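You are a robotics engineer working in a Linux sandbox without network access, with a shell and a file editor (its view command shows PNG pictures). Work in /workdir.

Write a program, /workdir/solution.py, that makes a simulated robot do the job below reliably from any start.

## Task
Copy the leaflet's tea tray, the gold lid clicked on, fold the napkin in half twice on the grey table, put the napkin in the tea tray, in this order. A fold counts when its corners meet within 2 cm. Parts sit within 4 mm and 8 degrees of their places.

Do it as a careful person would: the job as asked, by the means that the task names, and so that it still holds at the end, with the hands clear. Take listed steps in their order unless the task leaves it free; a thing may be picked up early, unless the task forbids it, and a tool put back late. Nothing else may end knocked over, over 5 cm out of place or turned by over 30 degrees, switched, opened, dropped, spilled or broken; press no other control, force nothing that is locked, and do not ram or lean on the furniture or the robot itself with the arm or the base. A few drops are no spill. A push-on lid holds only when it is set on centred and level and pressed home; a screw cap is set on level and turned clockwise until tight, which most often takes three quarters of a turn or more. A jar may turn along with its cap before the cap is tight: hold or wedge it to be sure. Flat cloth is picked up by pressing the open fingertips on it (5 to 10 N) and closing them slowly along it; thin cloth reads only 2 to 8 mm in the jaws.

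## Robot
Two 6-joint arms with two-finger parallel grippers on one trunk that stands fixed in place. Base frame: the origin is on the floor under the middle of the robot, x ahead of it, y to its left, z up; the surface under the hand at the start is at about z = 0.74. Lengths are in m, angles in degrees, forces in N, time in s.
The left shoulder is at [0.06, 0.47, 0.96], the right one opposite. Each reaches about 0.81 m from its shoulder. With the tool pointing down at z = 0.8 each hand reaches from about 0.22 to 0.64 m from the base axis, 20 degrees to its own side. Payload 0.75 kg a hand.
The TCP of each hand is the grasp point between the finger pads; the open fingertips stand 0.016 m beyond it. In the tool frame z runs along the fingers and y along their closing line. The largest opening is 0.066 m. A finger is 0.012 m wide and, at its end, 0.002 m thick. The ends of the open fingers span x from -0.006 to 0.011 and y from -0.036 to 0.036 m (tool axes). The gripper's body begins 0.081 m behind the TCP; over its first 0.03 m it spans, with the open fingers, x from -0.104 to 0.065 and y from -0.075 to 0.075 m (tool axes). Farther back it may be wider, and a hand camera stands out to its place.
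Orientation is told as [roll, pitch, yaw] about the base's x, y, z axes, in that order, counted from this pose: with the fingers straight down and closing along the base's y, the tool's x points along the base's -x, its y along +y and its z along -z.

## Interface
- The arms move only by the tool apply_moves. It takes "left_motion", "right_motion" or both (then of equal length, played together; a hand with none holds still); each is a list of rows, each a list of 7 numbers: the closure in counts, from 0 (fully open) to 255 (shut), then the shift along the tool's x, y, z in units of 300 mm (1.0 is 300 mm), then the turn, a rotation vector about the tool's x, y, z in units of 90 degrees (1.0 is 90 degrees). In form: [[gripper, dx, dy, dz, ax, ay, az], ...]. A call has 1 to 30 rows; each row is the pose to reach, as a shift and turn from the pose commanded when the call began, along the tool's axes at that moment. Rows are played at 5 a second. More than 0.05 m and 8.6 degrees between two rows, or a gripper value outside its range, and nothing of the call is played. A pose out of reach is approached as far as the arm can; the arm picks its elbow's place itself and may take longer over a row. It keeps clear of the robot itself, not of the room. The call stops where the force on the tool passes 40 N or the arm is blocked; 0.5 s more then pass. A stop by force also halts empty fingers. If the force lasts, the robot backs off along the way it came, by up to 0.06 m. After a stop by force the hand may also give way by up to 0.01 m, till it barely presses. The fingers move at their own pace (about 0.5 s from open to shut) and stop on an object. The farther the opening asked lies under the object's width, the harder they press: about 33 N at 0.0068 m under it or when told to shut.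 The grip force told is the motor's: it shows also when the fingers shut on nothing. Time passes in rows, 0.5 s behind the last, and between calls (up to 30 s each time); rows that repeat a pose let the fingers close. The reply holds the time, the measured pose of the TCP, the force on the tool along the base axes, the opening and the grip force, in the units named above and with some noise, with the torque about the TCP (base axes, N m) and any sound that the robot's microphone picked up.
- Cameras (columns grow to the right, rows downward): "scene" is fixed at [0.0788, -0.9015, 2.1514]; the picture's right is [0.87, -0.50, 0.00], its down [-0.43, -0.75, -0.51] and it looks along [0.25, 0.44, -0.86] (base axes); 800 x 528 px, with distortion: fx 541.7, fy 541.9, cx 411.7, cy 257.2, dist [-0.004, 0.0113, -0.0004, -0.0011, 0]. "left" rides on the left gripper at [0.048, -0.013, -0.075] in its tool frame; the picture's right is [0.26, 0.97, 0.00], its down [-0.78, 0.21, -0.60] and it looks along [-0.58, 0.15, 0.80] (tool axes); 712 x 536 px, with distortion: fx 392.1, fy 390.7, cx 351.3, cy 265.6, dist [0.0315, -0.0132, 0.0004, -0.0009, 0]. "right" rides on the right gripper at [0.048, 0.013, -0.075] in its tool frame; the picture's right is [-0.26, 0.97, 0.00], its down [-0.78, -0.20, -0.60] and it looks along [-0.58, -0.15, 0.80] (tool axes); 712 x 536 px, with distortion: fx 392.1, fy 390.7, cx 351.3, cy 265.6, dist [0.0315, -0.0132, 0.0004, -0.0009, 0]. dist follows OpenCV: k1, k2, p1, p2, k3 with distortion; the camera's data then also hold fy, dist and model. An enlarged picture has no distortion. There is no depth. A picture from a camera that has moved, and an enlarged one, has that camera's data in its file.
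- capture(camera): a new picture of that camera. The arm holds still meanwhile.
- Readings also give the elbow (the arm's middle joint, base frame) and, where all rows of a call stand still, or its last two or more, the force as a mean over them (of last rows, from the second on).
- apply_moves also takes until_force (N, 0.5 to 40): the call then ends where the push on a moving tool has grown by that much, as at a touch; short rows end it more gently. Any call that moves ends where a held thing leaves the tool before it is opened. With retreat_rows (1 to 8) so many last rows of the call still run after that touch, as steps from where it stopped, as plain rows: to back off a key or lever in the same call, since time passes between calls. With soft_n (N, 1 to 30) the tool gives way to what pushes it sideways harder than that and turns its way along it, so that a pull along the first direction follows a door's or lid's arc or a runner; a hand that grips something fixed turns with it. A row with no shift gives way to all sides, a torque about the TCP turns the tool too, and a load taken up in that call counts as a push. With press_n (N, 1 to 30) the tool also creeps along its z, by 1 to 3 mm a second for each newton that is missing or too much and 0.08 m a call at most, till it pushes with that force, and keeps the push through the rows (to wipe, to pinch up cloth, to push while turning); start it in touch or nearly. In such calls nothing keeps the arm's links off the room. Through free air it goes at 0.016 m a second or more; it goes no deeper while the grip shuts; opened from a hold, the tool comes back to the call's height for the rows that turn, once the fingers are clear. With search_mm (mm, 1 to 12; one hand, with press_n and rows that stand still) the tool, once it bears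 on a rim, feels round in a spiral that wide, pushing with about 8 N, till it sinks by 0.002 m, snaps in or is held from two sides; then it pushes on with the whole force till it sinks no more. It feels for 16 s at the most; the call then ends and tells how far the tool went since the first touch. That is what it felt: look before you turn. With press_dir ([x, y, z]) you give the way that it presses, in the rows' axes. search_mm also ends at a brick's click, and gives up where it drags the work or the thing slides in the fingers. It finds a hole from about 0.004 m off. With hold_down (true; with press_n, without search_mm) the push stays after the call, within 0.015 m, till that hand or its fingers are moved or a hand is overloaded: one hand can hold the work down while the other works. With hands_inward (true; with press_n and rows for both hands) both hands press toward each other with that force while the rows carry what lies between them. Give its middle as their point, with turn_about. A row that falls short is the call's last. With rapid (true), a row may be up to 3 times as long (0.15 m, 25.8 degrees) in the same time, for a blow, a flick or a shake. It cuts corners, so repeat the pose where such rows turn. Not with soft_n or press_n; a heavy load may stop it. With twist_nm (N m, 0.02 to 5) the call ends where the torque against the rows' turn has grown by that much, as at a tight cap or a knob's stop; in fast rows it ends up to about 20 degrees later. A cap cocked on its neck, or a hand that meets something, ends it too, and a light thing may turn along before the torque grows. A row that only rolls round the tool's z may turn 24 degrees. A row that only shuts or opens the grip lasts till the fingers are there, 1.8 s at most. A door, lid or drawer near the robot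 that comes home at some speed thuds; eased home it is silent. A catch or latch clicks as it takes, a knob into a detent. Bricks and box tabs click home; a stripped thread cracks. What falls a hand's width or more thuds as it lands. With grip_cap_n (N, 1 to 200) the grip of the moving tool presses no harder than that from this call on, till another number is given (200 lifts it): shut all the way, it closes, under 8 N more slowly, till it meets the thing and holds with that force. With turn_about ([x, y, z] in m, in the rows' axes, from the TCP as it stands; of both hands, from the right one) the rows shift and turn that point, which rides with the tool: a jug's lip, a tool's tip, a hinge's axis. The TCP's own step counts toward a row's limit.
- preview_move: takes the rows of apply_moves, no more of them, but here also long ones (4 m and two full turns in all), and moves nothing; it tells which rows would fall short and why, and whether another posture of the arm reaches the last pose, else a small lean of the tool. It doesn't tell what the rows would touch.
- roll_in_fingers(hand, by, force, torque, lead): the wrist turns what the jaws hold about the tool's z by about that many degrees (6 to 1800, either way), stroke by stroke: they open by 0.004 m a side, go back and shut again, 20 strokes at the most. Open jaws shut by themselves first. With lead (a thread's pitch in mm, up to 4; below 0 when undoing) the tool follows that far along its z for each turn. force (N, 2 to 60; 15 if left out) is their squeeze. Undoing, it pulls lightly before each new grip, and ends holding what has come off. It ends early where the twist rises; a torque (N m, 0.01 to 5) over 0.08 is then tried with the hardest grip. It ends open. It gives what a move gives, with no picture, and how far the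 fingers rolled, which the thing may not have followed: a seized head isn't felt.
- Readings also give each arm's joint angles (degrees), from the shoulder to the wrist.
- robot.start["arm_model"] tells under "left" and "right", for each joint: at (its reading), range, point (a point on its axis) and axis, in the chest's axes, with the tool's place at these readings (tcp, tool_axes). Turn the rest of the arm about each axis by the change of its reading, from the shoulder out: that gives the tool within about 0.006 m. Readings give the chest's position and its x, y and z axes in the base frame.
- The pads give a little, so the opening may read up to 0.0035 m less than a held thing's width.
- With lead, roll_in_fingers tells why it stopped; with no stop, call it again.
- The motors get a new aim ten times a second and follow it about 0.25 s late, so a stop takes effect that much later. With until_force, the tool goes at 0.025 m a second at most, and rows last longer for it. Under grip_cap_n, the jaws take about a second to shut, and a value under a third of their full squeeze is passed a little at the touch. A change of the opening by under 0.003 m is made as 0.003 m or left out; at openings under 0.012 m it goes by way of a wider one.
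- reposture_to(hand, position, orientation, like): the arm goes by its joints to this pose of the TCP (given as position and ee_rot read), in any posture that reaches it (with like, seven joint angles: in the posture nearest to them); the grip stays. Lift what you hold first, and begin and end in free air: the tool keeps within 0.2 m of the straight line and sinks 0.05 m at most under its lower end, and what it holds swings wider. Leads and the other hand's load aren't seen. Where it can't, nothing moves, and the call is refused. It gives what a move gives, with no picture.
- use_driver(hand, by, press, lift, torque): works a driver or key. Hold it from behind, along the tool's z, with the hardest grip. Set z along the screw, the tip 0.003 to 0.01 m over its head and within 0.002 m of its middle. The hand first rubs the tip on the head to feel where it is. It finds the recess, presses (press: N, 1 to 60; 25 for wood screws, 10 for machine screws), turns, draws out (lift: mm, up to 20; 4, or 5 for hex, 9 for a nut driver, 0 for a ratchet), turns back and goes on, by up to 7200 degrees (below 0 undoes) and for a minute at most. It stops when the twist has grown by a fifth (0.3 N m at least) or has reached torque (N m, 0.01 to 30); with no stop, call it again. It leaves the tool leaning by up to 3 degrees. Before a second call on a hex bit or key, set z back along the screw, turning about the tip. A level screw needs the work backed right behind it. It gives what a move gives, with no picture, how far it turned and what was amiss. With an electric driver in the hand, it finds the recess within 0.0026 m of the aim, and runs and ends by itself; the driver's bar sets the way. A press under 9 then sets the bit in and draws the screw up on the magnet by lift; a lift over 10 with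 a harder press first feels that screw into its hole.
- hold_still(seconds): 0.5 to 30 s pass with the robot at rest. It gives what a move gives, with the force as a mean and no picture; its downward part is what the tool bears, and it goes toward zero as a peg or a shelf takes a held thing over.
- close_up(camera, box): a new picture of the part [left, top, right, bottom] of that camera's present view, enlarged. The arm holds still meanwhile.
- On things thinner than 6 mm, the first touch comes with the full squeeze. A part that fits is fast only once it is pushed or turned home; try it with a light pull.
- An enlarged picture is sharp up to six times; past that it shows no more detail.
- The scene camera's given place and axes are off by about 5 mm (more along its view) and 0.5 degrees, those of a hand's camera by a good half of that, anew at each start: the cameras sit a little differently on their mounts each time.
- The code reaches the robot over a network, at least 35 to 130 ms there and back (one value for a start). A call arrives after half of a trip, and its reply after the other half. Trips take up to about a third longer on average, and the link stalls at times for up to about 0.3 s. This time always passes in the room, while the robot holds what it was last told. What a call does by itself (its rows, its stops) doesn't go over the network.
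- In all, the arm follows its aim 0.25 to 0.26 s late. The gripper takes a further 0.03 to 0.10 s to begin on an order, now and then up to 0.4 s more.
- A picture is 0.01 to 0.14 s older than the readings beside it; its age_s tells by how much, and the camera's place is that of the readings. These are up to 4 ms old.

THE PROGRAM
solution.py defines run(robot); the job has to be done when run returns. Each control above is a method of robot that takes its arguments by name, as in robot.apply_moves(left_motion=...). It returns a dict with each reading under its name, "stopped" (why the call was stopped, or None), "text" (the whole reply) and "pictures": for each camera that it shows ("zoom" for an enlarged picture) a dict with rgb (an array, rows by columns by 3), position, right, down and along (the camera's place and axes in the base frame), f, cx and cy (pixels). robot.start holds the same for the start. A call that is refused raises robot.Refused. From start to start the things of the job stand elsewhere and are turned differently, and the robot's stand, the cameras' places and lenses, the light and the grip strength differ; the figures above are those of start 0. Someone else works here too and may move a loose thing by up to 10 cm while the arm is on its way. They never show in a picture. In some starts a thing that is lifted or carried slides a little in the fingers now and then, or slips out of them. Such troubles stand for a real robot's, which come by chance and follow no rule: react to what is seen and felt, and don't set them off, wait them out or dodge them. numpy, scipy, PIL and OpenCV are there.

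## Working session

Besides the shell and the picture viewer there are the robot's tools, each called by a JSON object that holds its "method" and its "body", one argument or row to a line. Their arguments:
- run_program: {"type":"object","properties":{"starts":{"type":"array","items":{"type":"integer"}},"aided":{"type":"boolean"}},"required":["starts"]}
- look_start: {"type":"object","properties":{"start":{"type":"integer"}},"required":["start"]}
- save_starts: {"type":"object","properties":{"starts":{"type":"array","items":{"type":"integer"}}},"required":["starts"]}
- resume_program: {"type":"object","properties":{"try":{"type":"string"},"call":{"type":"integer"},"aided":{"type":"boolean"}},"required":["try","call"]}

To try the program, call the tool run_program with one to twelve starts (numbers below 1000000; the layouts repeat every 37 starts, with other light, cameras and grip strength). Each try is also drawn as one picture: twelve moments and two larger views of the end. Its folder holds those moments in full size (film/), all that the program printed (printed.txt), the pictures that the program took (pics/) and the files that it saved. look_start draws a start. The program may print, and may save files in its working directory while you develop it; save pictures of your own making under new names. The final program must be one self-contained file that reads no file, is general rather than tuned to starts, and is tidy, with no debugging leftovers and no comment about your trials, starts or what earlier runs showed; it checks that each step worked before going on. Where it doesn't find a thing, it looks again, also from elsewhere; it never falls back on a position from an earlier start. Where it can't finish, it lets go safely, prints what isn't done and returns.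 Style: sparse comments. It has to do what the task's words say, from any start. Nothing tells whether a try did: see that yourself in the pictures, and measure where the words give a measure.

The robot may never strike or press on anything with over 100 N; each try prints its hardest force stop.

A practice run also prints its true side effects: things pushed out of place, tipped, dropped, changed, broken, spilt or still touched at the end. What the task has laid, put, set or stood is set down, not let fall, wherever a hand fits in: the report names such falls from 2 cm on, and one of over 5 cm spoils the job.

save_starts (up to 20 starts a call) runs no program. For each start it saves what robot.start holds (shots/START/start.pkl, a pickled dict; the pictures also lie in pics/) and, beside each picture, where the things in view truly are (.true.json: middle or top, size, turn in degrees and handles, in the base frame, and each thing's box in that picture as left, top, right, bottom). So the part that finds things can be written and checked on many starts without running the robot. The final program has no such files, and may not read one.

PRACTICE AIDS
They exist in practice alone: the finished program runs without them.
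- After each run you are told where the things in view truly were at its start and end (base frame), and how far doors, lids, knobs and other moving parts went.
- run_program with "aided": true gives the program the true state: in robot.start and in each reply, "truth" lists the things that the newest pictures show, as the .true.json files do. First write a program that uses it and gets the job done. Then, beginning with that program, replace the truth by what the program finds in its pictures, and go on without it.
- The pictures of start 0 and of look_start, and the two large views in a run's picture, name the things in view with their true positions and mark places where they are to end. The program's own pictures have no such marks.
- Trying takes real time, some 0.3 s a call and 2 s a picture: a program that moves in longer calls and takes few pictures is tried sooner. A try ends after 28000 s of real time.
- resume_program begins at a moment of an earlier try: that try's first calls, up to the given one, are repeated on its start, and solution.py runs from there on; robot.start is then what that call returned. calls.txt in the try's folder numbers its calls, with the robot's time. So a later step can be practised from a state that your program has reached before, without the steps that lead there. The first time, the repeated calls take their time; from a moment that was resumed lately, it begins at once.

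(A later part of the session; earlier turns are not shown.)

```bash
cd /workdir; cat src/d_job.py src/e_cloth.py
```

```text
PARTS_AREA = (0.2, 0.0), (0.84, 0.66)


def clearance(points, things):
    """The least distance from points to the things, taken as cylinders."""
    least = 1.0
    for thing in things:
        offsets = points - thing.place
        z = offsets @ thing.axis
        out = np.sqrt(np.maximum((offsets ** 2).sum(-1) - z ** 2, 0)) - thing.kind.radius
        up = np.maximum(z - thing.kind.height, -z)
        least = min(least, np.where((out > 0) & (up > 0), np.hypot(out, up), np.maximum(out, up)).min())
    return least


class Held:
    """A part in the fingers, with its pose in the tool frame."""

    def __init__(self, kind, local):
        self.kind, self.local = kind, local

    def seen_from(self, tool):
        fit = Fit(*compose(tool, self.local))
        fit.kind = self.kind
        return fit

    def tool_for(self, place, axis, axes):
        """The tool's pose, as near the given axes as can be, that stands the part on a place."""
        axes = swing(axes @ self.local[1][:, 2], axis) @ axes
        return place - axes @ self.local[0], axes


class Bench:
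    """The two arms and what they know of the table."""

    def __init__(self, robot):
        readings = dict(robot.start)
        self.left, self.right = self.arms = [Arm(robot, readings, side) for side in ("left", "right")]
        self.tray = Thing(None)
        self.loose, self.placed, self.landmarks = [], [], [self.tray]

    def calibrate(self):
        calibrate(self.arms, self.landmarks)

    def doubt(self, arm):
        """How far the tilt of the arm's camera may be off."""
        count = sum(1 if thing.kind else 3 for thing in self.landmarks for look in thing.looks if look[0] is arm)
        return 0.05 if count < 8 else 0.02

    def obstacles(self, but=None):
        return [thing for thing in self.loose + self.placed if thing is not but]

    def route(self, arm, goal, margin=0.014):
        """The lowest way to a pose, up, across and down, that keeps the hand and its load off everything."""
        start, points = arm.pose(), hand_points(FULL_OPENING if arm.held is None else arm.read("opening"))
        if arm.held:
            points = np.vstack([points, arm.held.local[0] + body_points(arm.held.kind) @ arm.held.local[1].T])
        across = np.cross(unit(at(goal[0] - start[0], 0)), UP)
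        middle = turn(turn_vector(goal[1] @ start[1].T) / 2) @ start[1]
        for lift in np.arange(0, 0.2, 0.015):
            for aside in (0, 0.05, -0.05, 0.1, -0.1):
                lows = [TABLE_Z + TRAY_HEIGHT * (p[1] < -0.1) + 0.012 - (points @ axes.T)[:, 2].min() + lift for p, axes in (start, goal)]
                ends = [(at(p, max(p[2], *lows)), axes) for p, axes in (start, goal)]
                stops = [ends[0]] + [((ends[0][0] + ends[1][0]) / 2 + aside * across, middle)] * bool(aside) + [ends[1]]
                poses = arm.line(stops[1:], 0.02, stops[0])
                if all(arm.reaches(*pose) and pose[0][0] > 0.23 for pose in poses):
                    if clearance(np.vstack([p + points @ axes.T for p, axes in poses[1:-1] or poses]), self.obstacles()) > margin:
                        return stops[int(norm(ends[0][0] - start[0]) < 0.002):] + [goal] * bool(norm(ends[1][0] - goal[0]) > 1e-6)
        return None

    def travel(self, arm, goal):
        stops = self.route(arm, goal) or self.route(arm, goal, 0.002)
        if stops is None:
            stops = [(at(arm.pose()[0], max(arm.pose()[0][2], 0.95)), arm.pose()[1]), self.rest_pose(arm, 0.97),
                     (at(goal[0], max(goal[0][2], 0.95)), goal[1]), goal]
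        reply = arm.move(*stops)
        self.check_hold(arm)
        if reply["stopped"]:
            raise Trouble(f"the {arm.side} arm was stopped on its way: {reply['stopped']}")

    def check_hold(self, arm):
        if arm.held and arm.read("opening") < arm.held.kind.width * 0.6 - 0.004:
            name, arm.held = arm.held.kind.name, None
            raise Trouble(f"the {name} slipped out")

    @staticmethod
    def rest_pose(arm, z=0.95):
        return np.array([0.42, 0.33 * arm.outward, z]), hand_axes(-20 * arm.outward)

    def park(self, arm):
        if arm.pose()[0][1] * arm.outward < 0.25:
            self.travel(arm, self.rest_pose(arm))

    @staticmethod
    def view_pose(arm, point, distance, swivel=0):
        """A pose from which the point shows clear of the fingers, from as straight above as the arm can."""
        ray = unit(np.array([0.002, 0, 0.06]) - arm.camera[0])
        for lean in range(-18, 50, 4):
            axes = hand_axes(arm.bearing(point) + swivel, lean)
            place = point - axes @ (arm.camera[0] + distance * ray)
            if arm.reaches(place, axes, 0.01) and place[0] > 0.24:
                return place, axes
        return None

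    def notice(self, view, low, high):
        """Enters the loose parts that a picture shows within an area."""
        doubt = self.doubt(view.arm)
        wanted = list(PARTS)
        for thing in self.placed + [view.arm.held] * bool(view.arm.held):
            wanted.remove(thing.kind)
        seen = []
        for fit in view.find_parts(dict.fromkeys(wanted), low, high, doubt, self.placed):
            if any(norm((fit.place - thing.place)[:2]) < 0.035 for thing in self.placed):
                continue
            same = [thing for thing in self.loose if thing.kind is fit.kind and thing not in seen]
            same.sort(key=lambda thing: norm((thing.place - fit.place)[:2]))
            known = same and any(look[0] is view.arm for look in same[0].looks)
            if same and norm((same[0].place - fit.place)[:2]) < (0.004 + 1.6 * doubt * norm(fit.place - view.eye) + 0.015 * (not known)):
                thing = same[0]
            else:
                if same and len(same) + sum(thing.kind is fit.kind for thing in seen) >= wanted.count(fit.kind):
                    self.loose.remove(same[0])
                thing = Thing(fit.kind)
                self.loose.append(thing)
                self.landmarks.append(thing)
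            thing.seen(view, fit)
            seen.append(thing)
        self.calibrate()
        return seen

    def search(self, arm, low, high, found, distance=0.36):
        """Looks over an area, from the pose that shows most that is unseen, till found() or all is seen."""
        cells = np.array([(x, y, TABLE_Z + 0.02) for x in np.arange(low[0], high[0], 0.025) for y in np.arange(low[1], high[1], 0.025)])
        need = np.ones(len(cells))
        poses = [self.view_pose(arm, cell, distance, swivel) for cell in cells[::11] for swivel in (-35, 0, 35)]
        poses = [pose for pose in poses if pose]
        view = arm.look() if not hasattr(arm, "view") else arm.view
        arm.view = view
        room = cv2.distanceTransform(view.clear.astype(np.uint8), cv2.DIST_L2, 3)
        shown = []
        for pose in poses:
            eye, axes = compose(pose, arm.camera)
            local = (cells - eye) @ axes
            spots = np.clip(local[:, :2] / np.maximum(local[:, 2:], 0.01) * view.f + view.centre, 0, np.array(room.shape[::-1]) - 1).astype(int)
            steep = unit(eye - cells)[:, 2]
            shown.append((room[spots[:, 1], spots[:, 0]] > 0.03 * view.f / norm(local)) * np.clip(3 * steep - 1.6, 0, 0.9))
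        for _ in range(10):
            if found() or not poses:
                break
            gains = np.array(shown) @ need
            best = int(np.argmax(gains))
            if gains[best] < 4:
                break
            need *= 1 - shown.pop(best)
            self.travel(arm, poses.pop(best))
            self.notice(arm.look(), low, high)
        return found()

    def find_tray(self):
        arm = self.right
        for point in ((0.45, -0.38), (0.5, -0.28), (0.5, -0.5), (0.38, -0.2), (0.58, -0.4)):
            self.travel(arm, self.view_pose(arm, at(point, TABLE_Z), 0.38))
            view = arm.look()
            fit = view.find_tray(self.doubt(arm))
            if fit and fit.share > 0.6 and fit.count > 200:
                self.tray.seen(view, fit)
                self.calibrate()
                break
        else:
            raise Trouble("the tray was not found")
        for offset, distance, swivel in (((0.08, -0.06), 0.22, -30), ((0.08, 0.09), 0.2, 25)):
            pose = self.view_pose(arm, self.tray.place + self.tray.axes @ at(offset, TRAY_HEIGHT), distance, swivel)
            if pose:
                self.travel(arm, pose)
                self.see_tray(arm.look(), 2)

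    def see_tray(self, view, slack=1.0):
        things = self.obstacles() + ([view.arm.held.seen_from(view.tool)] if view.arm.held else [])
        mark = self.tray.axes.T @ (view.tool[0] - self.tray.place) * [1, 1, 0]

        def edges(place, axes, eye):
            return tray_edges(place - axes @ mark, axes, eye)

        spread = np.array([0.003, 0.003, 0.002, 0.008, 0.008, 0.01]) * slack
        fit = view.fit(edges, self.tray.place + self.tray.axes @ mark, self.tray.axes, spread, things, TRAY_TINT)
        fit.place = fit.place - fit.axes @ mark
        if fit.share < 0.45 or fit.count < 30:
            return None
        if fit.count > 100:
            self.tray.seen(view, fit)
            self.calibrate()
        return fit

    @staticmethod
    def grasp_pose(kind, place, heading, lean):
        axes = hand_axes(heading, lean)
        return place + max(kind.grasp, 0.003 + 0.006 * abs(np.sin(np.radians(lean)))) * UP - axes @ PINCH, axes

    def grasp_costs(self, arm, kind, place, lean, opening, things):
        """For each heading at which the hand can hold the part at that place: (cost, heading)."""
        points, costs = hand_points(opening), []
        for swivel in range(-120, 121, 10):
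            tool, axes = self.grasp_pose(kind, place, arm.bearing(place) + swivel, lean)
            if arm.reaches(tool, axes, 0.008) and arm.reaches(tool + 0.04 * UP, axes, 0.004):
                hand = tool + points @ axes.T
                room = clearance(np.vstack([hand, hand + 0.025 * UP, hand - 0.03 * axes[:, 2]]), things)
                if room > 0.001 and hand[points[:, 2] < 0, 2].min() > TABLE_Z + 0.008:
                    tight = max(0.016 - room, 0) / 0.003
                    straight = max(0.45 - inverse(arm.side, tool, axes)[4], 0) / 0.1
                    stretch = max(arm.span(tool, axes) - 0.57, 0) / 0.015
                    costs.append((tight ** 2 + straight ** 2 + stretch ** 2 + (swivel / 60) ** 2, arm.bearing(place) + swivel))
        return costs

    def plan(self, arm, thing, goals):
        """The lean and headings with which the arm takes the part and sets it on one of the goals (place, cost)."""
        kind, things, best = thing.kind, self.obstacles(thing), None
        for lean in (0, 5, 10, 15, 20, 25, 30, 35, 40, 45, 50):
            if best and best[0] < (lean / 14) ** 2:
                break
            takes = self.grasp_costs(arm, kind, thing.place, lean, min(kind.width + 0.02, FULL_OPENING), things)
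            for place, cost in goals if takes else ():
                near = [other for other in things if norm((other.place - place)[:2]) > 0.01]
                for put, heading in self.grasp_costs(arm, kind, place, lean, kind.width + 0.006, near):
                    total = (lean / 14) ** 2 + min(takes)[0] + cost + put
                    if best is None or total < best[0]:
                        best = total, lean, min(takes)[1], place, heading
        return best and best[1:]

    def spots(self, arm, thing):
        """Free places between the arms where a part can wait for the other hand, with their costs."""
        other, spots = self.arms[arm is self.left], []
        for x in (0.36, 0.39, 0.42, 0.46):
            for y in (-0.06, -0.03, 0.0, 0.03):
                place = np.array([x, y, TABLE_Z])
                room = clearance(place[None] + 0.005 * UP, self.obstacles(thing))
                inside = self.napkin_depth(place)
                if room > 0.07 and abs(inside) > 0.035:
                    stretch = max(norm((place - other.shoulder)[:2]) - 0.55, 0) / 0.025
                    spots.append((place + 0.0015 * (inside > 0) * UP, stretch ** 2 + max(0.13 - room, 0) * 30))
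        return spots

    def napkin_depth(self, place):
        corners = self.napkin
        return min(cross(unit(b - a), place[:2] - a) for a, b in zip(corners, np.roll(corners, -1, 0)))

    def see_held(self, view, slack=1.0):
        held = view.arm.held
        guess = held.seen_from(view.tool)
        fit = view.fit_part(held.kind, guess.place, guess.axis, np.array([0.002, 0.002, 0.002, 0.04, 0.04, 0]) * slack)
        if fit.share < 0.5 and slack < 2:
            return self.see_held(view, 3)
        if fit.share > 0.4:
            held.local = relative(view.tool, (fit.place, fit.axes))
        LOG(f"   held {held.kind.name} share {fit.share:.2f} n {fit.count} at {np.round(held.local[0] * 1000, 1)} tilt {np.round(np.degrees(fit.axis[:2]), 1)}")
        return fit.share > 0.4

    def take(self, arm, thing, goals):
        """Picks the part up, and returns the goal and the hand's axes for setting it down."""
        kind = thing.kind
        arm.open_to(FULL_OPENING)
        for _ in range(4):
            plan = self.plan(arm, thing, goals)
            if not plan:
                raise Trouble(f"the {arm.side} hand cannot get at the {kind.name}")
            lean, heading, goal, goal_heading = plan
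            tool, axes = self.grasp_pose(kind, thing.place, heading, lean)
            back = max(kind.height - kind.grasp + 0.022, 0.04)
            above = back * UP - 0.03 * at(axes[:, 2], 0) - 0.012 * axes[:, 0]
            self.travel(arm, arm.drawn_in(tool + above, axes))
            arm.resync()
            view = arm.look()
            expected = thing.place
            seen = self.notice(view, expected[:2] - 0.13, expected[:2] + 0.13)
            same = [other for other in seen if other.kind is kind and (other is thing or thing not in self.loose)]
            if not same:
                self.loose = [other for other in self.loose if other is not thing]
                raise Trouble(f"the {kind.name} is not where it was")
            thing = same[0]
            LOG(f"  take {kind.name} {arm.side} lean {lean} heading {heading:.0f} off {np.round((thing.last_seen()[0] - expected) * 1000, 1)}")
            if norm((thing.place - expected)[:2]) < 0.012:
                break
        else:
            raise Trouble(f"the {kind.name} does not stay put")
        place = thing.last_seen()[0]
        tool, axes = self.grasp_pose(kind, place, heading, lean)
        arm.open_to(kind.width + 0.02)
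        over = tool + (kind.height - kind.grasp + 0.005) * UP
        arm.move((over, axes), step=0.015)
        arm.settle(over, axes, 0.0015, 2)
        arm.move((tool, axes), step=0.012)
        arm.settle(tool, axes, 0.0012, 2)
        LOG(f"   miss {np.round(axes.T @ (arm.pose()[0] - tool) * 1000, 1)}")
        local = relative(arm.pose(), (place, np.eye(3)))
        arm.set_opening(0)
        self.loose.remove(thing)
        LOG(f"   opening {arm.read('opening')} force {arm.read('finger_force')}")
        if abs(arm.read("opening") + 0.0015 - kind.width) > 0.005:
            arm.set_opening(kind.width + 0.02)
            arm.move((tool + above, axes), step=0.015)
            raise Trouble(f"the grasp missed the {kind.name}")
        arm.held = Held(kind, (local[0] - [0, (local[0] + local[1][:, 2] * kind.grasp)[1], 0], local[1]))
        arm.move((tool + 0.015 * UP, axes), step=0.01)
        self.check_hold(arm)
        return goal, hand_axes(goal_heading, lean)

    def let_go(self, arm, extra):
        """Opens a little, and lifts the hand clear of the part."""
        kind, (place, axes) = arm.held.kind, arm.pose()
        arm.relax()
        arm.set_opening(kind.width + extra)
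        arm.held = None
        arm.move((place + (kind.height - kind.grasp + 0.008) * UP, axes), step=0.012)
        arm.open_to(FULL_OPENING)
        arm.move((place + max(kind.height - kind.grasp + 0.03, 0.045) * UP - 0.03 * at(axes[:, 2], 0) - 0.012 * axes[:, 0], axes))
        arm.resync()

    def set_down(self, arm, place, axes):
        held = arm.held
        tool, axes = held.tool_for(place, UP, axes)
        self.travel(arm, (tool + 0.016 * UP, axes))
        self.see_held(arm.look())
        tool, axes = held.tool_for(place, UP, axes)
        arm.move((tool + 0.006 * UP, axes), (tool - 0.005 * UP, axes), step=0.004)
        self.check_hold(arm)
        LOG(f"   set down {np.round((arm.pose()[0] - tool) * 1000, 1)} F {arm.read('wrist_force')}")
        thing = Thing(held.kind)
        thing.place = at(held.seen_from(arm.pose()).place, TABLE_Z)
        self.let_go(arm, 0.014)
        self.loose.append(thing)
        self.landmarks.append(thing)
        self.notice(arm.look(), place[:2] - 0.05, place[:2] + 0.05)

    def seat(self, arm, seat, drop, axes):
        """Sets the held part into its seat, given in the tray's frame, which it enters by drop."""
        held, tray = arm.held, (self.tray.place, self.tray.axes)
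        tool, axes = held.tool_for(tray[0] + tray[1] @ seat, UP, axes)
        self.travel(arm, (tool + (drop + 0.014) * UP, axes))
        for gap in (0.005, 0.003, 0.003):
            view = arm.look()
            self.see_held(view)
            fit = self.see_tray(view)
            LOG(f"   tray {fit and (round(fit.share, 2), fit.count, np.round((fit.place + fit.axes @ seat - tray[0] - tray[1] @ seat) * 1000, 1))}")
            if fit:
                local = relative(view.tool, (fit.place, fit.axes))
                tray = compose(arm.pose(), local)
            tool, axes = held.tool_for(tray[0] + tray[1] @ seat, UP, axes)
            miss = held.seen_from(arm.pose()).place - tray[0] - tray[1] @ seat
            LOG(f"   over seat {np.round(miss * 1000, 1)}")
            if gap < 0.005 and norm(miss[:2]) < 0.001:
                break
            arm.settle(tool + (drop + gap) * UP, axes, 0.0006)
            self.check_hold(arm)
        arm.move((tool - 0.004 * UP, axes), step=0.003)
        self.check_hold(arm)
        LOG(f"   seated {np.round((arm.pose()[0] - tool) * 1000, 1)} F {arm.read('wrist_force')}")
        if arm.pose()[0][2] - tool[2] > drop / 2:
            reply = arm.feel([[arm.grip] + [0] * 6] * 3, press_n=10, search_mm=4, press_dir=(axes.T @ -UP).tolist())
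            LOG(f"   searched {np.round((arm.pose()[0] - tool) * 1000, 1)} {reply['stopped']} | {reply['text'][-300:]}")
        if held.kind is GOLD_LID:
            reply = arm.feel([[arm.grip] + [0] * 6] * 10, press_n=26, press_dir=(axes.T @ -UP).tolist())
            LOG(f"   pressed {np.round((arm.pose()[0] - tool) * 1000, 1)} {reply['stopped']} | {reply['text'][-300:]}")
        self.let_go(arm, 0.008)
        thing = Thing(held.kind, TABLE_Z + seat[2])
        thing.place = self.tray.place + self.tray.axes @ seat
        self.placed.append(thing)
        view = arm.look()
        fit = view.fit_part(held.kind, tray[0] + tray[1] @ seat, UP, [0.002, 0.002, 0.003, 0.05, 0.05, 0], self.obstacles(thing) if held.kind in (CUP, POT, CADDY) else ())
        tray = self.see_tray(view)
        if tray:
            top = tray.axes.T @ (fit.place + fit.axes @ thing.mark - tray.place) - thing.mark
            LOG(f"   after share {fit.share:.2f} off {np.round((top - seat) * 1000, 1)} tilt {np.round(np.degrees(tray.axes.T @ fit.axis)[:2], 1)}")
            thing.seat = at(top, seat[2])
        else:
            thing.seat = seat
        return thing

    def install(self, kind, seat, drop):
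        for _ in range(6):
            try:
                def found():
                    return [thing for thing in self.loose if thing.kind is kind]
                if not found() and not self.search(self.left, *PARTS_AREA, found):
                    raise Trouble(f"the {kind.name} was not found")
                thing = min(found(), key=lambda thing: thing.place[1])
                goals = [(self.tray.place + self.tray.axes @ seat, 0)]
                if norm((thing.place - self.right.shoulder)[:2]) < 0.64 and self.plan(self.right, thing, goals):
                    self.park(self.left)
                    return self.seat(self.right, seat, drop, self.take(self.right, thing, goals)[1])
                self.park(self.right)
                self.set_down(self.left, *self.take(self.left, thing, self.spots(self.left, thing)))
            except Trouble as trouble:
                print(trouble)
        raise Trouble(f"the {kind.name} is not in its place")

    def lay_tray(self):
        floor = TRAY_HEIGHT - SOCKET_DEPTH
        cup = self.install(CUP, at(SOCKETS[0], floor), SOCKET_DEPTH)
        self.install(CUP, at(SOCKETS[1], floor), SOCKET_DEPTH)
        self.install(STRAINER, cup.seat + 0.028 * UP, 0.026)
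        pot = self.install(POT, at(SOCKETS[2], floor), SOCKET_DEPTH)
        caddy = self.install(CADDY, at(SOCKETS[3], floor), SOCKET_DEPTH)
        self.install(POT_LID, pot.seat + 0.068 * UP, 0.007)
        self.install(GOLD_LID, caddy.seat + 0.056 * UP, 0.011)

    def begin(self, start):
        for arm in self.arms:
            camera, share = View(start["pictures"][arm.side], arm).fit_camera()
            if share > 0.6:
                arm.camera = camera
            arm.view = View(start["pictures"][arm.side], arm)
            arm.resync()
        self.find_tray()
        self.search(self.left, *PARTS_AREA, lambda: len(self.loose) == len(PARTS) and self.doubt(self.left) < 0.03)


CLOTH_Z, CELL = TABLE_Z + 0.002, 0.002
CLOTH_AREA = (0.12, -0.68), (0.82, 0.42)


class Outline:
    """The napkin's outline on the table, gathered from pictures."""

    def __init__(self, bench):
        self.bench, self.votes, self.points = bench, 0, None
        self.rim, self.unseen = np.zeros((0, 2)), np.zeros((0, 2))

    def add(self, view, z=CLOTH_Z):
        self.points, colours, shown = view.from_above(z, *CLOTH_AREA, CELL)
        tones = np.log((colours + 5) / (view.arm.grey + 5))
        cloth = (tones[..., 0] - tones[..., 2] > 0.5) & (tones[..., 0] - tones[..., 1] > 0.1)
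        tray = self.bench.tray
        rays = unit(view.eye - self.points)
        on_tray = [np.all(abs((self.points + rays * lift / rays[..., 2:] - tray.place) @ tray.axes[:, :2]) < TRAY_HALF + 0.004, 2)
                   for lift in (0, TRAY_HEIGHT)]
        cloth &= ~on_tray[0] & ~on_tray[1]
        shown &= rays[..., 2] > 0.5
        self.votes = self.votes + np.where(cloth, 1, -1) * shown * (rays[..., 2] / norm(view.eye - self.points)) ** 3
        blobs = cv2.morphologyEx((self.votes > 0).astype(np.uint8), cv2.MORPH_OPEN, np.ones((3, 3)))
        contours = cv2.findContours(blobs, cv2.RETR_EXTERNAL, cv2.CHAIN_APPROX_NONE)[0]
        contours = [c for c in contours if self.points[c[:, 0, 1], c[:, 0, 0], 0].min() < 0.62]
        if contours:
            columns, rows = max(contours, key=cv2.contourArea)[:, 0].T
            self.rim = self.points[rows, columns, :2]
            self.unseen = self.rim[cv2.dilate((self.votes == 0).astype(np.uint8), np.ones((5, 5)))[rows, columns] > 0]

    def corners(self):
        """Near right, far right, far left and near left."""
        angle = np.radians((cv2.minAreaRect(self.rim.astype(np.float32))[2] + 45) % 90 - 45)
        diagonals = box_corners((-1, -1), (1, 1)) @ about_z(angle)[:2, :2].T
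        return self.rim[np.argmax(self.rim @ diagonals.T, 0)]


class Napkin:
    def __init__(self, bench):
        self.bench, self.left, self.right = bench, bench.left, bench.right

    def survey(self, points):
        """Looks at the given points, then wherever the outline is still unseen."""
        outline, points = Outline(self.bench), list(points)
        for _ in range(8):
            if not points:
                if len(outline.rim) and len(outline.unseen) < 6:
                    return outline
                near = (norm(outline.unseen[:, None] - outline.unseen) < 0.08).sum(1)
                points = [outline.unseen[np.argmax(near)]] if len(near) else [np.random.uniform((0.3, -0.2), (0.6, 0.2))]
            point = at(points.pop(0), CLOTH_Z)
            arm, other = self.bench.arms[::1 if point[1] > 0 else -1]
            self.bench.park(other)
            arm.open_to(FULL_OPENING)
            poses = (self.bench.view_pose(arm, point, distance, swivel) for distance in (0.36, 0.25) for swivel in (0, 30, -30))
            self.bench.travel(arm, next(pose for pose in poses if pose))
            outline.add(arm.look())
        raise Trouble("the napkin was not found")

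    def see_corner(self, arm, corner, outward):
        """The corner's place, from a close look."""
        outline = Outline(self.bench)
        outline.add(arm.look())
        near = outline.rim[norm(outline.rim - corner) < 0.05]
        if len(near):
            found = near[np.argmax(near @ outward)]
            if norm(found - corner) < 0.04 and not np.any(norm(outline.unseen - found) < 0.008):
                return found
        return None

    def pinch(self, arm, point, axes, opening=0.05, force=7):
        """Presses the open fingertips on the cloth and closes them slowly."""
        tips = at(point, CLOTH_Z + 0.007) - axes @ PINCH
        arm.open_to(opening)
        arm.move((tips + 0.02 * UP, axes), (tips, axes), step=0.015)
        arm.settle(tips, axes, 0.002, 2)
        rows = [[grip] + [0] * 6 for grip in np.r_[[arm.grip] * 7, np.linspace(arm.grip, 255, 14), 255, 255].tolist()]
        arm.grip = 255.0
        arm.feel(rows, press_n=force, press_dir=(axes.T @ -UP).tolist())
        return arm.read("opening")
```

```bash
cd /workdir; cat src/b_see.py; cat dev/rec.py dev/mk.sh
```

```text
class Kind:
    """A round part. In mm: its profile (radius, height), its rings (radius, height, dip toward the eye) and the height
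    of the fingertips on it. Then the limits of its top's looks, as View.looks gives them."""

    def __init__(self, name, profile, rings, grasp, looks):
        self.name, self.looks = name, np.array(looks)
        self.radii, self.heights = np.array(profile).T / 1000
        self.rings = np.array(rings) / 1000
        self.height, self.radius = self.heights[-1], self.radii.max()
        self.grasp = grasp / 1000
        self.width = 2 * self.radius_at(self.grasp + np.arange(0, 0.012, 0.001)).max()

    def radius_at(self, heights):
        return np.interp(heights, self.heights, self.radii)

    def depth(self, place, axis, points):
        """How deep points lie in the part; below 0 outside it."""
        offsets = points - place
        z = offsets @ axis
        r = np.sqrt(np.maximum((offsets ** 2).sum(-1) - z ** 2, 0))
        return np.minimum(self.radius_at(z) - r, np.minimum(z, self.height - z))

    def hides(self, place, axis, points, eye, margin):
        rays = unit(eye - points)
        nearest = ((place + axis * self.height / 2 - points) * rays).sum(-1)
        steps = np.clip(nearest[:, None] + np.linspace(-0.045, 0.045, 46), 0.001, norm(eye - points)[:, None])
        return self.depth(place, axis, points[:, None] + steps[..., None] * rays[:, None]).max(1) > -margin

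    def edges(self, place, axes, eye):
        axis = axes[:, 2]
        height = (eye - place) @ axis
        out = eye - place - height * axis
        u = unit(out)
        v = np.cross(axis, u)
        a = np.linspace(0, 2 * np.pi, 48, endpoint=False)[:, None]
        points = [r * (np.cos(a) * u + np.sin(a) * v) + (z - sag * np.cos(a)) * axis for r, z, sag in self.rings]
        tangents = [np.cos(a) * v - np.sin(a) * u] * len(points)
        z = np.arange(0.003, self.height - 0.003, 0.0002)
        r, slope = self.radius_at(z), (self.radius_at(z + 0.002) - self.radius_at(z - 0.002)) / 0.004
        cosine = np.clip((r + slope * (height - z)) / (norm(out) + 1e-9), -1, 1)
        run = np.cumsum(np.hypot(r * np.gradient(np.arccos(cosine)), 0.0002 * norm(unit(eye - place) @ axes[:, :2]))) // 0.003
        keep = (np.diff(run, prepend=0) > 0) & (abs(cosine) < 1) & (abs(slope) < 0.42)
        z, r, slope, cosine = (x[keep, None] for x in (z, r, slope, cosine))
        for side in (1, -1):
            outward = cosine * u + side * np.sqrt(1 - cosine ** 2) * v
            points.append(r * outward + z * axis)
            tangents.append(axis + slope * outward)
        points, tangents = place + np.vstack(points), np.vstack(tangents)
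        seen = ~self.hides(place, axis, points, eye, -0.0007)
        return points[seen], tangents[seen]


CUP = Kind("cup", [(20, 0), (21, 1), (21.5, 12), (23.3, 20), (26.6, 31), (27, 40), (26.9, 53), (26, 54)],
           [(27, 53.5, 0), (23.8, 53.6, 0.1), (21.1, 0.7, -0.4)],
           34, [(-0.35, 0), (-0.35, -0.06), (-1.3, 0.1), (-2.2, -0.5)])
POT = Kind("honey pot", [(20, 0), (20.9, 1), (21.2, 12), (22.7, 18), (25.8, 32), (25.1, 45), (19.5, 63), (20.7, 74), (20.3, 75)],
           [(20.9, 74.3, 0.1), (17.8, 74.7, 0.6), (20.5, 0.7, -0.4)],
           31, [(0.01, 0.15), (-0.17, -0.01), (-1.2, 0.45), (-2.2, -0.5)])
CADDY = Kind("caddy", [(25, 0), (25, 56), (23.3, 56.1), (23.3, 66), (22.5, 67)],
             [(23, 66, -0.6), (20.4, 67.2, 0.3), (24.9, 56, 0.3), (24.9, 0.4, -0.4)],
             38, [(0.15, 0.4), (-0.45, -0.18), (-1.7, -0.6), (-2.2, 0)])
GOLD_LID = Kind("gold lid", [(26, 0), (25.9, 15), (25, 16)],
                [(25, 15.8, 0), (25.8, 0.2, 0.2)],
                7.5, [(-0.05, 0.4), (-1.2, -0.2), (-0.6, 0.9), (-0.5, 0.2)])
POT_LID = Kind("pot lid", [(14, 0), (14, 6.9), (22.5, 7), (22.5, 9.5), (7.1, 12.5), (7.5, 19), (7.9, 26), (5, 29)],
               [(22.8, 8.4, 0.5)],
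               16, [(-0.1, 0.12), (-0.1, 0.09), (0.14, 0.9), (-0.55, 0.15)])
STRAINER = Kind("strainer", [(16.5, 0), (22.5, 25.9), (28.5, 26), (28.5, 29)],
                [(28.4, 28.9, 0), (21.6, 29, 0), (16, 0.3, -0.3)],
                21, [(-0.04, 0.12), (-0.045, 0.09), (-0.85, 0.2), (-1.15, 0.05)])
PARTS = [CUP, CUP, STRAINER, POT, CADDY, POT_LID, GOLD_LID]

TABLE_Z, TRAY_HEIGHT, SOCKET_DEPTH = 0.74, 0.018, 0.012
TRAY_TINT = np.array([0.7, 0.6, -0.5])
TRAY_HALF = np.array([0.16, 0.15])
BASIN = np.array([[-0.153, -0.143], [0.066, 0.143]])
SOCKETS = np.array([[0.113, 0.105, 0.0225], [0.113, 0.035, 0.0225], [0.113, -0.035, 0.0225], [0.113, -0.105, 0.026]])


def box_corners(low, high):
    return np.array([[low[0], low[1]], [high[0], low[1]], [high[0], high[1]], [low[0], high[1]]])


def tray_edges(place, axes, eye):
    """The tray's outline, basin and sockets, each running with the bright wood on its left."""
    eye = axes.T @ (eye - place)
    points, tangents = [], []
    for corners, outer in ((box_corners(-TRAY_HALF, TRAY_HALF), True), (box_corners(*BASIN)[::-1], False)):
        for a, b in zip(corners, np.roll(corners, -1, 0)):
            side_shows = outer and cross(b - a, eye[:2] - a) < 0
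            line = a + np.linspace(0.02, 0.98, 56)[:, None] * (b - a)
            points.append(np.c_[line, np.full(56, 0 if side_shows else TRAY_HEIGHT)])
            tangents.append(np.tile(at(unit(b - a), 0), (56, 1)))
    a = np.linspace(0, 2 * np.pi, 40, endpoint=False)
    for x, y, r in SOCKETS:
        points.append(np.c_[x + r * np.cos(a), y + r * np.sin(a), 0 * a + TRAY_HEIGHT])
        tangents.append(np.c_[np.sin(a), -np.cos(a), 0 * a])
    return place + np.vstack(points) @ axes.T, np.vstack(tangents) @ axes.T


def finger_edges(opening):
    """The fingers' outline in the tool frame, running with the finger on its right."""
    tip_back, tip_front = np.array([-1.23, -0.1, 15]), np.array([8.55, -0.1, 15])
    lines = [(tip_back, tip_front, 8, 0.15, 0.85), ([8.55, 2.27, 15], [15.73, 17.03, -20], 20, 0.04, 0.75),
             ([-17.39, 4.37, -30], tip_back, 24, 0, 0.96)]
    points, tangents = [], []
    for side in (1, -1):
        for a, b, count, begin, end in lines:
            a, b = ((np.array(p) / 1000 + [0, opening / 2, 0]) * [1, side, 1] for p in (a, b))
            points.append(a + np.linspace(begin, end, count)[:, None] * (b - a))
            tangents.append(np.tile(unit(b - a) * side, (count, 1)))
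    return np.vstack(points), np.vstack(tangents)


class Fit:
    """Where a model's edges lie in a picture, and what share of them was found there."""

    def __init__(self, place, axes, share=0.0, count=0, in_view=0.0):
        self.place, self.axes, self.share, self.count, self.in_view = place, axes, share, count, in_view
        self.axis = axes[:, 2]


class View:
    """A picture of a hand's camera, without its distortion, placed by the arm's calibration."""

    FINGER = np.array([[-1.2, -0.1, 15], [8.6, -0.1, 15], [8.6, 2.3, 15], [14.5, 14.5, -14], [21, 29, -40], [5, 45, -60],
                       [-28.2, 7.4, -60]]) / 1000

    def __init__(self, picture, arm):
        self.arm, self.joints, self.opening = arm, arm.joints(), arm.read("opening")
        self.f, self.centre = picture["f"], np.array([picture["cx"], picture["cy"]])
        lens = np.array([[self.f, 0, picture["cx"]], [0, self.f, picture["cy"]], [0, 0, 1]])
        given = lens * [[1, 1, 1], [1, picture.get("fy", self.f) / self.f, 1], [1, 1, 1]]
        size = picture["rgb"].shape[1::-1]
        maps = cv2.initUndistortRectifyMap(given, np.array(picture.get("dist", [0] * 5), float), None, lens, size, cv2.CV_32FC1)
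        rgb = cv2.remap(picture["rgb"], *maps, cv2.INTER_CUBIC, borderMode=cv2.BORDER_REPLICATE)
        self.rgb = cv2.GaussianBlur(rgb.astype(np.float32), (0, 0), 0.8)
        self.update()

    def update(self):
        self.tool = forward(self.arm.side, self.joints + self.arm.bias)
        self.eye, self.axes = compose(self.tool, self.arm.camera)
        hidden = np.zeros(self.rgb.shape[:2], np.uint8)
        for side in (1, -1):
            corners = (self.FINGER + [0, self.opening / 2, 0]) * [1, side, 1]
            cv2.fillPoly(hidden, [np.round(self.project(self.tool[0] + corners @ self.tool[1].T)).astype(np.int32)], 1)
        self.clear = cv2.dilate(hidden, np.ones((9, 9), np.uint8)) == 0
        self.clear[:3] = self.clear[-3:] = self.clear[:, :3] = self.clear[:, -3:] = False

    def project(self, points):
        local = (points - self.eye) @ self.axes
        return np.clip(local[..., :2] / np.maximum(local[..., 2:], 0.003) * self.f + self.centre, -9000, 9000)

    def sample(self, pixels):
        flat = pixels.reshape(len(pixels), -1, 2).astype(np.float32)
        return cv2.remap(self.rgb, flat, None, cv2.INTER_LINEAR, borderMode=cv2.BORDER_REPLICATE).reshape(*pixels.shape[:-1], 3)

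    def shows(self, pixels):
        spots = np.clip(np.round(pixels).astype(int), 0, np.array(self.clear.shape[::-1]) - 1)
        return self.clear[spots[..., 1], spots[..., 0]]

    def unhidden(self, points, things, margin=0.002):
        seen = self.shows(self.project(points))
        for thing in things:
            if seen.any():
                seen[seen] = ~thing.kind.hides(thing.place, thing.axis, points[seen], self.eye, margin)
        return seen

    def steps_across(self, pixels, normals, reach, tint):
        """Edge strength (0 to 1) at half-pixel steps along the normals, and each peak's exact offset."""
        offsets = np.arange(-2 * reach - 3, 2 * reach + 4) / 2
        spots = pixels[:, None] + offsets[:, None] * normals[:, None]
        along = normals[:, None, ::-1] * [1, -1]
        before, after = self.sample(spots - 1.5 * along), self.sample(spots + 1.5 * along)
        colours = (before + after + self.sample(spots)) / 3
        change = colours[:, 4:] - colours[:, :-4]
        size = norm(change) if tint is None else np.maximum(change @ tint, 0)
        left, middle, right = size[:, :-2], size[:, 1:-1], size[:, 2:]
        peak = (middle >= left) & (middle > right) & self.shows(spots[:, 3:-3])
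        contrast = np.maximum(middle - 0.8 * norm(after - before)[:, 3:-3], 0) / (colours[:, 3:-3].mean(2) + 60)
        exact = offsets[3:-3] + 0.25 * (left - right) / np.minimum(left - 2 * middle + right, -1e-6)
        return peak * contrast ** 2 / (contrast ** 2 + 0.045 ** 2), exact

    def fit(self, edges, place, axes, spread, things=(), tint=None, pivot=0.0):
        """Lays a model's edges on the picture's: a random search within the spread (3 shifts, 3 turns), then least squares."""
        spread, change = np.array(spread, float), np.zeros(6)
        middle = place + pivot * axes[:, 2]
        draws = np.random.default_rng(0).normal(size=(2500, 6)) * spread
        draws[0] = 0
        for scale in (1, 0.5, 0.25, 0.1, 0, 0, 0, 0):
            rotation = turn(change[3:])
            fit = Fit(middle + change[:3] + rotation @ (place - middle), rotation @ axes)
            points, tangents = edges(fit.place, fit.axes, self.eye)
            seen = self.unhidden(points, things)
            if seen.sum() < 12:
                return fit
            points, tangents = points[seen], tangents[seen]
            pixels = self.project(points)
            normals = unit(self.project(points + 1e-4 * tangents) - pixels)[:, ::-1] * [1, -1]
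            moves = [*np.eye(3), *(np.cross(e, points - middle - change[:3]) for e in np.eye(3))]
            slopes = np.array([((self.project(points + 1e-5 * m) - pixels) * normals).sum(1) for m in moves]).T / 1e-5
            if scale:
                shifts = (scale * draws @ slopes.T).astype(np.float32)
                reach = int(min(2.5 * shifts.std(0).max(), 90)) + 3
                strength = self.steps_across(pixels, normals, reach, tint)[0]
                slack = max(0.22 * shifts.std(), 0.7)
                soft = strength.copy()
                for k in range(1, int(4 * slack) + 1):
                    near = strength * np.exp(-(k / 2 / slack) ** 2 / 2)
                    soft[:, k:] = np.maximum(soft[:, k:], near[:, :-k])
                    soft[:, :-k] = np.maximum(soft[:, :-k], near[:, k:])
                soft[:, [0, -1]] = 0
                scores = soft[np.arange(len(points)), np.clip(np.round(2 * (shifts + reach)).astype(int), 0, 4 * reach)].mean(1)
                change += scale * draws[np.argmax(scores - 0.006 * (((change + scale * draws) / (spread + 1e-9)) ** 2).sum(1))]
            else:
                strength, exact = self.steps_across(pixels, normals, 3, tint)
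                best = np.arange(len(points)), np.argmax(strength * np.exp(-(np.arange(-6, 7) / 5) ** 2), 1)
                strength, misses = strength[best], np.clip(exact[best], -4, 4)
                weights = 0.5 * strength / (1 + (misses / 0.8) ** 2)
                prior = np.diag(1 / (spread + 1e-6) ** 2)
                change += np.linalg.solve(slopes.T * weights @ slopes + prior, slopes.T @ (weights * misses) - prior @ change)
        fit.share, fit.count, fit.in_view = np.mean(strength * np.exp(-(misses / 1.5) ** 2)), len(points), seen.mean()
        return fit

    def fit_part(self, kind, place, axis, spread, things=()):
        return self.fit(kind.edges, place, axes_about(axis), spread, things, pivot=kind.rings[0][1])

    def fit_tray(self, place, axes, spread, things=()):
        return self.fit(tray_edges, place, axes, spread, things, TRAY_TINT)

    def fit_camera(self):
        """The camera's pose in the tool frame, from where the open fingers lie in the picture."""
        points, tangents = finger_edges(self.opening)
        self.clear[3:-3, 3:-3] = True
        fit = self.fit(lambda place, axes, eye: (place + points @ axes.T, tangents @ axes.T), *self.tool,
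                       [0.003] * 3 + [0.004] * 3, tint=np.full(3, 0.6), pivot=-0.075)
        return relative((fit.place, fit.axes), (self.eye, self.axes)), fit.share

    def from_above(self, z, low, high, cell):
        """The picture laid on a level plane: the plane's points, their colours and which of them show."""
        x, y = np.meshgrid(np.arange(low[0], high[0], cell), np.arange(low[1], high[1], cell))
        points = np.dstack([x, y, np.full_like(x, z)])
        pixels = self.project(points)
        return points, self.sample(pixels), self.shows(pixels)

    def likely_places(self, outlines, z, low, high, cell, blur, count):
        """Where on a level plane the picture's edges best follow one of the outlines (points and tangents about 0)."""
        border = max(abs(points).max() for points, _ in outlines) + cell
        points, colours, shown = self.from_above(z, np.subtract(low, border), np.add(high, border), cell)
        gy, gx = np.gradient(np.log(colours + 40), axis=(0, 1))
        energy = (gx ** 2 + gy ** 2).sum(2) + 0.025 ** 2
        fields = [cv2.GaussianBlur(f / energy * shown, (0, 0), blur / cell) for f in ((gy ** 2 - gx ** 2).sum(2), -2 * (gx * gy).sum(2))]
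        half, scores = int(border / cell) + 1, []
        for outline, tangents in outlines:
            columns, rows = (np.round(outline[:, :2] / cell).astype(int) + half).T
            angles, score = 2 * np.arctan2(tangents[:, 1], tangents[:, 0]), 0
            for field, weights in zip(fields, (np.cos(angles), np.sin(angles))):
                kernel = np.zeros((2 * half + 1, 2 * half + 1), np.float32)
                np.add.at(kernel, (rows, columns), weights / len(outline))
                score = score + cv2.filter2D(field.astype(np.float32), -1, kernel, borderType=cv2.BORDER_CONSTANT)
            scores.append(score * np.all((points[..., :2] >= low) & (points[..., :2] <= high), 2))
        best = np.max(scores, 0)
        peaks = np.argwhere((best > 0.08) & (best >= cv2.dilate(best, np.ones((13, 13), np.uint8))))
        peaks = sorted(map(tuple, peaks), key=lambda peak: -best[peak])[:count]
        return [(points[peak], np.argmax([score[peak] for score in scores])) for peak in peaks]

    def likely_parts(self, kind, low, high, count):
        a = np.linspace(0, 2 * np.pi, 120, endpoint=False)
        radius, height, _ = kind.rings[0]
        rings = [(np.c_[np.cos(a), np.sin(a)] * radius * scale, np.c_[-np.sin(a), np.cos(a)]) for scale in (0.88, 0.94, 1, 1.06)]
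        return [p - height * UP for p, _ in self.likely_places(rings, TABLE_Z + height, low, high, 0.0015, 0.001, count)]

    def note_grey(self):
        """Keeps the table's colour, as this camera shows it."""
        _, colours, shown = self.from_above(TABLE_Z, (0.31, -0.42), (0.66, 0.52), 0.004)
        colours = colours[shown & (np.ptp(colours, axis=2) < 0.3 * colours.max(2)) & (colours.min(2) > 60)]
        if len(colours) > 900:
            self.arm.greys.append(np.median(colours, 0))
            self.arm.grey = np.median(self.arm.greys, 0)

    def colours_on(self, fit, radii, height):
        a, r = (g.ravel()[:, None] for g in np.meshgrid(np.linspace(0, 6.1, 30), radii))
        pixels = self.project(fit.place + r * (np.cos(a) * fit.axes[:, 0] + np.sin(a) * fit.axes[:, 1]) + height * fit.axis)
        pixels = pixels[self.shows(pixels)]
        return self.sample(pixels) if len(pixels) else np.zeros((1, 3))

    def looks(self, kind, fit):
        """The top's log red/green, blue/green and brightness against the table, and its darkest tenth against its rim."""
        radius, height, _ = kind.rings[0]
        top, rim = self.colours_on(fit, radius * np.linspace(0.15, 0.7, 5), height), self.colours_on(fit, [radius - 0.0014], height)
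        red, green, blue = np.log((np.median(top, 0) + 5) / (self.arm.grey + 5))
        return np.array([red - green, blue - green, green, np.log((np.percentile(top.mean(1), 10) + 5) / (np.median(rim.mean(1)) + 5))])

    def resembles(self, kind, fit):
        looks = self.looks(kind, fit)
        return bool(np.all((looks > kind.looks[:, 0]) & (looks < kind.looks[:, 1])))

    def find_parts(self, kinds, low, high, doubt, things=()):
        """The upright parts within an area, best first; doubt is how far the camera's tilt may be off."""
        found = []
        for kind in kinds:
            for place in self.likely_parts(kind, low, high, 3 + int(9 * norm(np.subtract(high, low)))):
                if self.resembles_roughly(kind, place):
                    depth = 0.003 + 0.7 * doubt * norm(place - self.eye)
                    fit = self.fit_part(kind, place, UP, [0.004, 0.004, depth, doubt, doubt, 0], things)
                    fit.kind, fit.score = kind, fit.share + 0.0008 * fit.count - 0.02 * ((fit.place[2] - TABLE_Z) / depth) ** 2
                    if fit.share > 0.48 and fit.score > 0.55 and fit.in_view > 0.55 and self.resembles(kind, fit):
                        found.append(fit)
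        kept = []
        for fit in sorted(found, key=lambda fit: -fit.score):
            top = fit.place + fit.kind.rings[0][1] * fit.axis
            if all(norm(np.cross(unit(top - self.eye), other.place + other.kind.rings[0][1] * other.axis - self.eye)) > 0.025 for other in kept):
                kept.append(fit)
        return kept

    def resembles_roughly(self, kind, place):
        looks = self.looks(kind, Fit(place, np.eye(3)))[:2]
        return np.all((looks > kind.looks[:2, 0] - 0.1) & (looks < kind.looks[:2, 1] + 0.1))

    def find_tray(self, doubt):
        yaws = np.radians(np.arange(-24, 25, 6))
        outlines = [tray_edges(np.zeros(3), about_z(yaw), UP) for yaw in yaws]
        spread = [0.008, 0.008, 0.3 * doubt, doubt, doubt, 0.04]
        fits = [self.fit_tray(at(place, TABLE_Z), about_z(yaws[i]), spread)
                for place, i in self.likely_places(outlines, TABLE_Z + TRAY_HEIGHT, (0.3, -0.7), (0.7, 0), 0.003, 0.005, 5)]
        return max(fits, key=lambda fit: (fit.share - 0.4) * fit.count, default=None)


class Thing:
    """A part or the tray at one resting place, with every look that the hands have had at it there."""

    def __init__(self, kind, z=TABLE_Z):
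        self.kind, self.z, self.looks = kind, z, []
        self.mark = np.array([0, 0, kind.rings[0][1] if kind else TRAY_HEIGHT])
        self.place, self.axes, self.axis = np.zeros(3), np.eye(3), UP

    def seen(self, view, fit):
        self.looks.append((view.arm, view.joints, relative(view.tool, (fit.place + fit.axes @ self.mark, fit.axes))))
        self.place, self.axes, self.axis = fit.place, fit.axes, fit.axis

    def last_seen(self):
        """Its pose by the last look alone: right for that hand, near where it looked from."""
        arm, joints, local = self.looks[-1]
        place, axes = compose(forward(arm.side, joints + arm.bias), local)
        return place - (axes @ self.mark if self.kind is None else self.mark), axes


def calibrate(arms, things):
    """Finds the joints' offsets with which all looks at each thing agree and put it level at its known height."""
    things = [thing for thing in things if thing.looks]
    for sweep in range(4):
        size = 12 + 3 * len(things)
        normal, pull = np.diag([1 / BIAS_SPREAD ** 2] * 12 + [1e-3] * (size - 12)), np.zeros(size)
        pull[:12] = -np.concatenate([arm.bias for arm in arms]) / BIAS_SPREAD ** 2
        for k, thing in enumerate(things):
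            yaw = np.arctan2(thing.axes[1, 0], thing.axes[0, 0])
            for arm, joints, local in thing.looks:
                tool = forward(arm.side, joints + arm.bias)
                (place, axes), (eye, _) = compose(tool, local), compose(tool, arm.camera)
                points, pivots = joint_axes(arm.side, joints + arm.bias)
                slopes, first = np.zeros((6, size)), 6 * arms.index(arm)
                slopes[:, first:first + 6] = np.c_[np.cross(pivots, place - points), pivots].T
                slopes[[0, 1, 5], 12 + 3 * k + np.arange(3)] = -1
                miss = np.r_[place - at(thing.place, thing.z + thing.mark[2]), turn_vector(axes @ about_z(-yaw))]
                distance, ray = norm(place - eye), unit(place - eye)
                across = 0.001 + 0.005 * distance
                weights = np.zeros((6, 6))
                weights[:3, :3] = np.linalg.inv(across ** 2 * np.eye(3) + np.outer(ray, ray) * (0.05 * distance ** 2) ** 2 * bool(thing.kind))
                weights[3:, 3:] = np.eye(3) / 0.007 ** 2 * (thing.kind is None)
                weights /= 1 + (miss @ weights @ miss / 12 if sweep else 0)
                normal += slopes.T @ weights @ slopes
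                pull -= slopes.T @ weights @ miss
        change = np.linalg.solve(normal, pull)
        for i, arm in enumerate(arms):
            arm.bias = arm.bias + change[6 * i:6 * i + 6]
        for thing, (x, y, yaw) in zip(things, change[12:].reshape(-1, 3)):
            thing.place, thing.axis = at(thing.place[:2] + [x, y], thing.z), UP
            thing.axes = about_z(np.arctan2(thing.axes[1, 0], thing.axes[0, 0]) + yaw)


import pickle, traceback
def LOG(*a): print(*a)
class Recorder:
    def __init__(s,robot):
        s.r=robot; s.start=robot.start; s.Refused=robot.Refused; s.last=dict(robot.start); s.log=[]; s.truth=robot.start.get('truth'); s.n=0; s.bench=None
        s.add('start',{},robot.start)
    def add(s,name,kw,r):
        d=dict(r); d['pictures']={c:dict(p,rgb=cv2.imencode('.png',p['rgb'])[1].tobytes()) for c,p in (r.get('pictures') or {}).items()}
        if s.bench: d['arms']={a.side:(a.bias.copy(),a.camera,a.grey,a.held and (a.held.kind.name,a.held.local)) for a in s.bench.arms}
        d['n']=s.n
        s.log.append((name,kw,d,{k:v for k,v in s.last.items() if k not in('pictures','text','truth','arm_model')}))
    def __getattr__(s,name):
        def f(**kw):
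            s.n+=1
            r=getattr(s.r,name)(**kw); s.add(name,kw,r)
            if 'left_position' in r: s.last=r
            if r.get('truth'): s.truth=r['truth']
            if r.get('stopped'): LOG('   call',s.n,'STOPPED',r['stopped'])
            for x in r.get('text','').split('\n'):
                if 'out of reach' in x or 'leant' in x: LOG('   call',s.n,'SHORT',x)
            for k in r:
                if 'sound' in k or 'heard' in k: LOG('   call',s.n,k,r[k])
            return r
        return f
    def mark(s,tag,data): s.log.append(('mark',tag,{'data':data},{}))
    def save(s): pickle.dump(s.log,open('log.pkl','wb'))
def run(robot):
    global LOG
    rec=Recorder(robot); out=open('log.txt','w')
    def LOG(*a): print('[%d %.0f]'%(rec.n,rec.last['time']),*a,file=out,flush=True)
    try: main(rec)
    except Exception: LOG(traceback.format_exc()); print(traceback.format_exc()[-600:])
    finally: rec.save()
#!/bin/bash
cd /workdir; cat src/[a-e]_*.py dev/rec.py dev/util.py dev/$1.py > solution.py; python -c "import ast;ast.parse(open('solution.py').read())"
```

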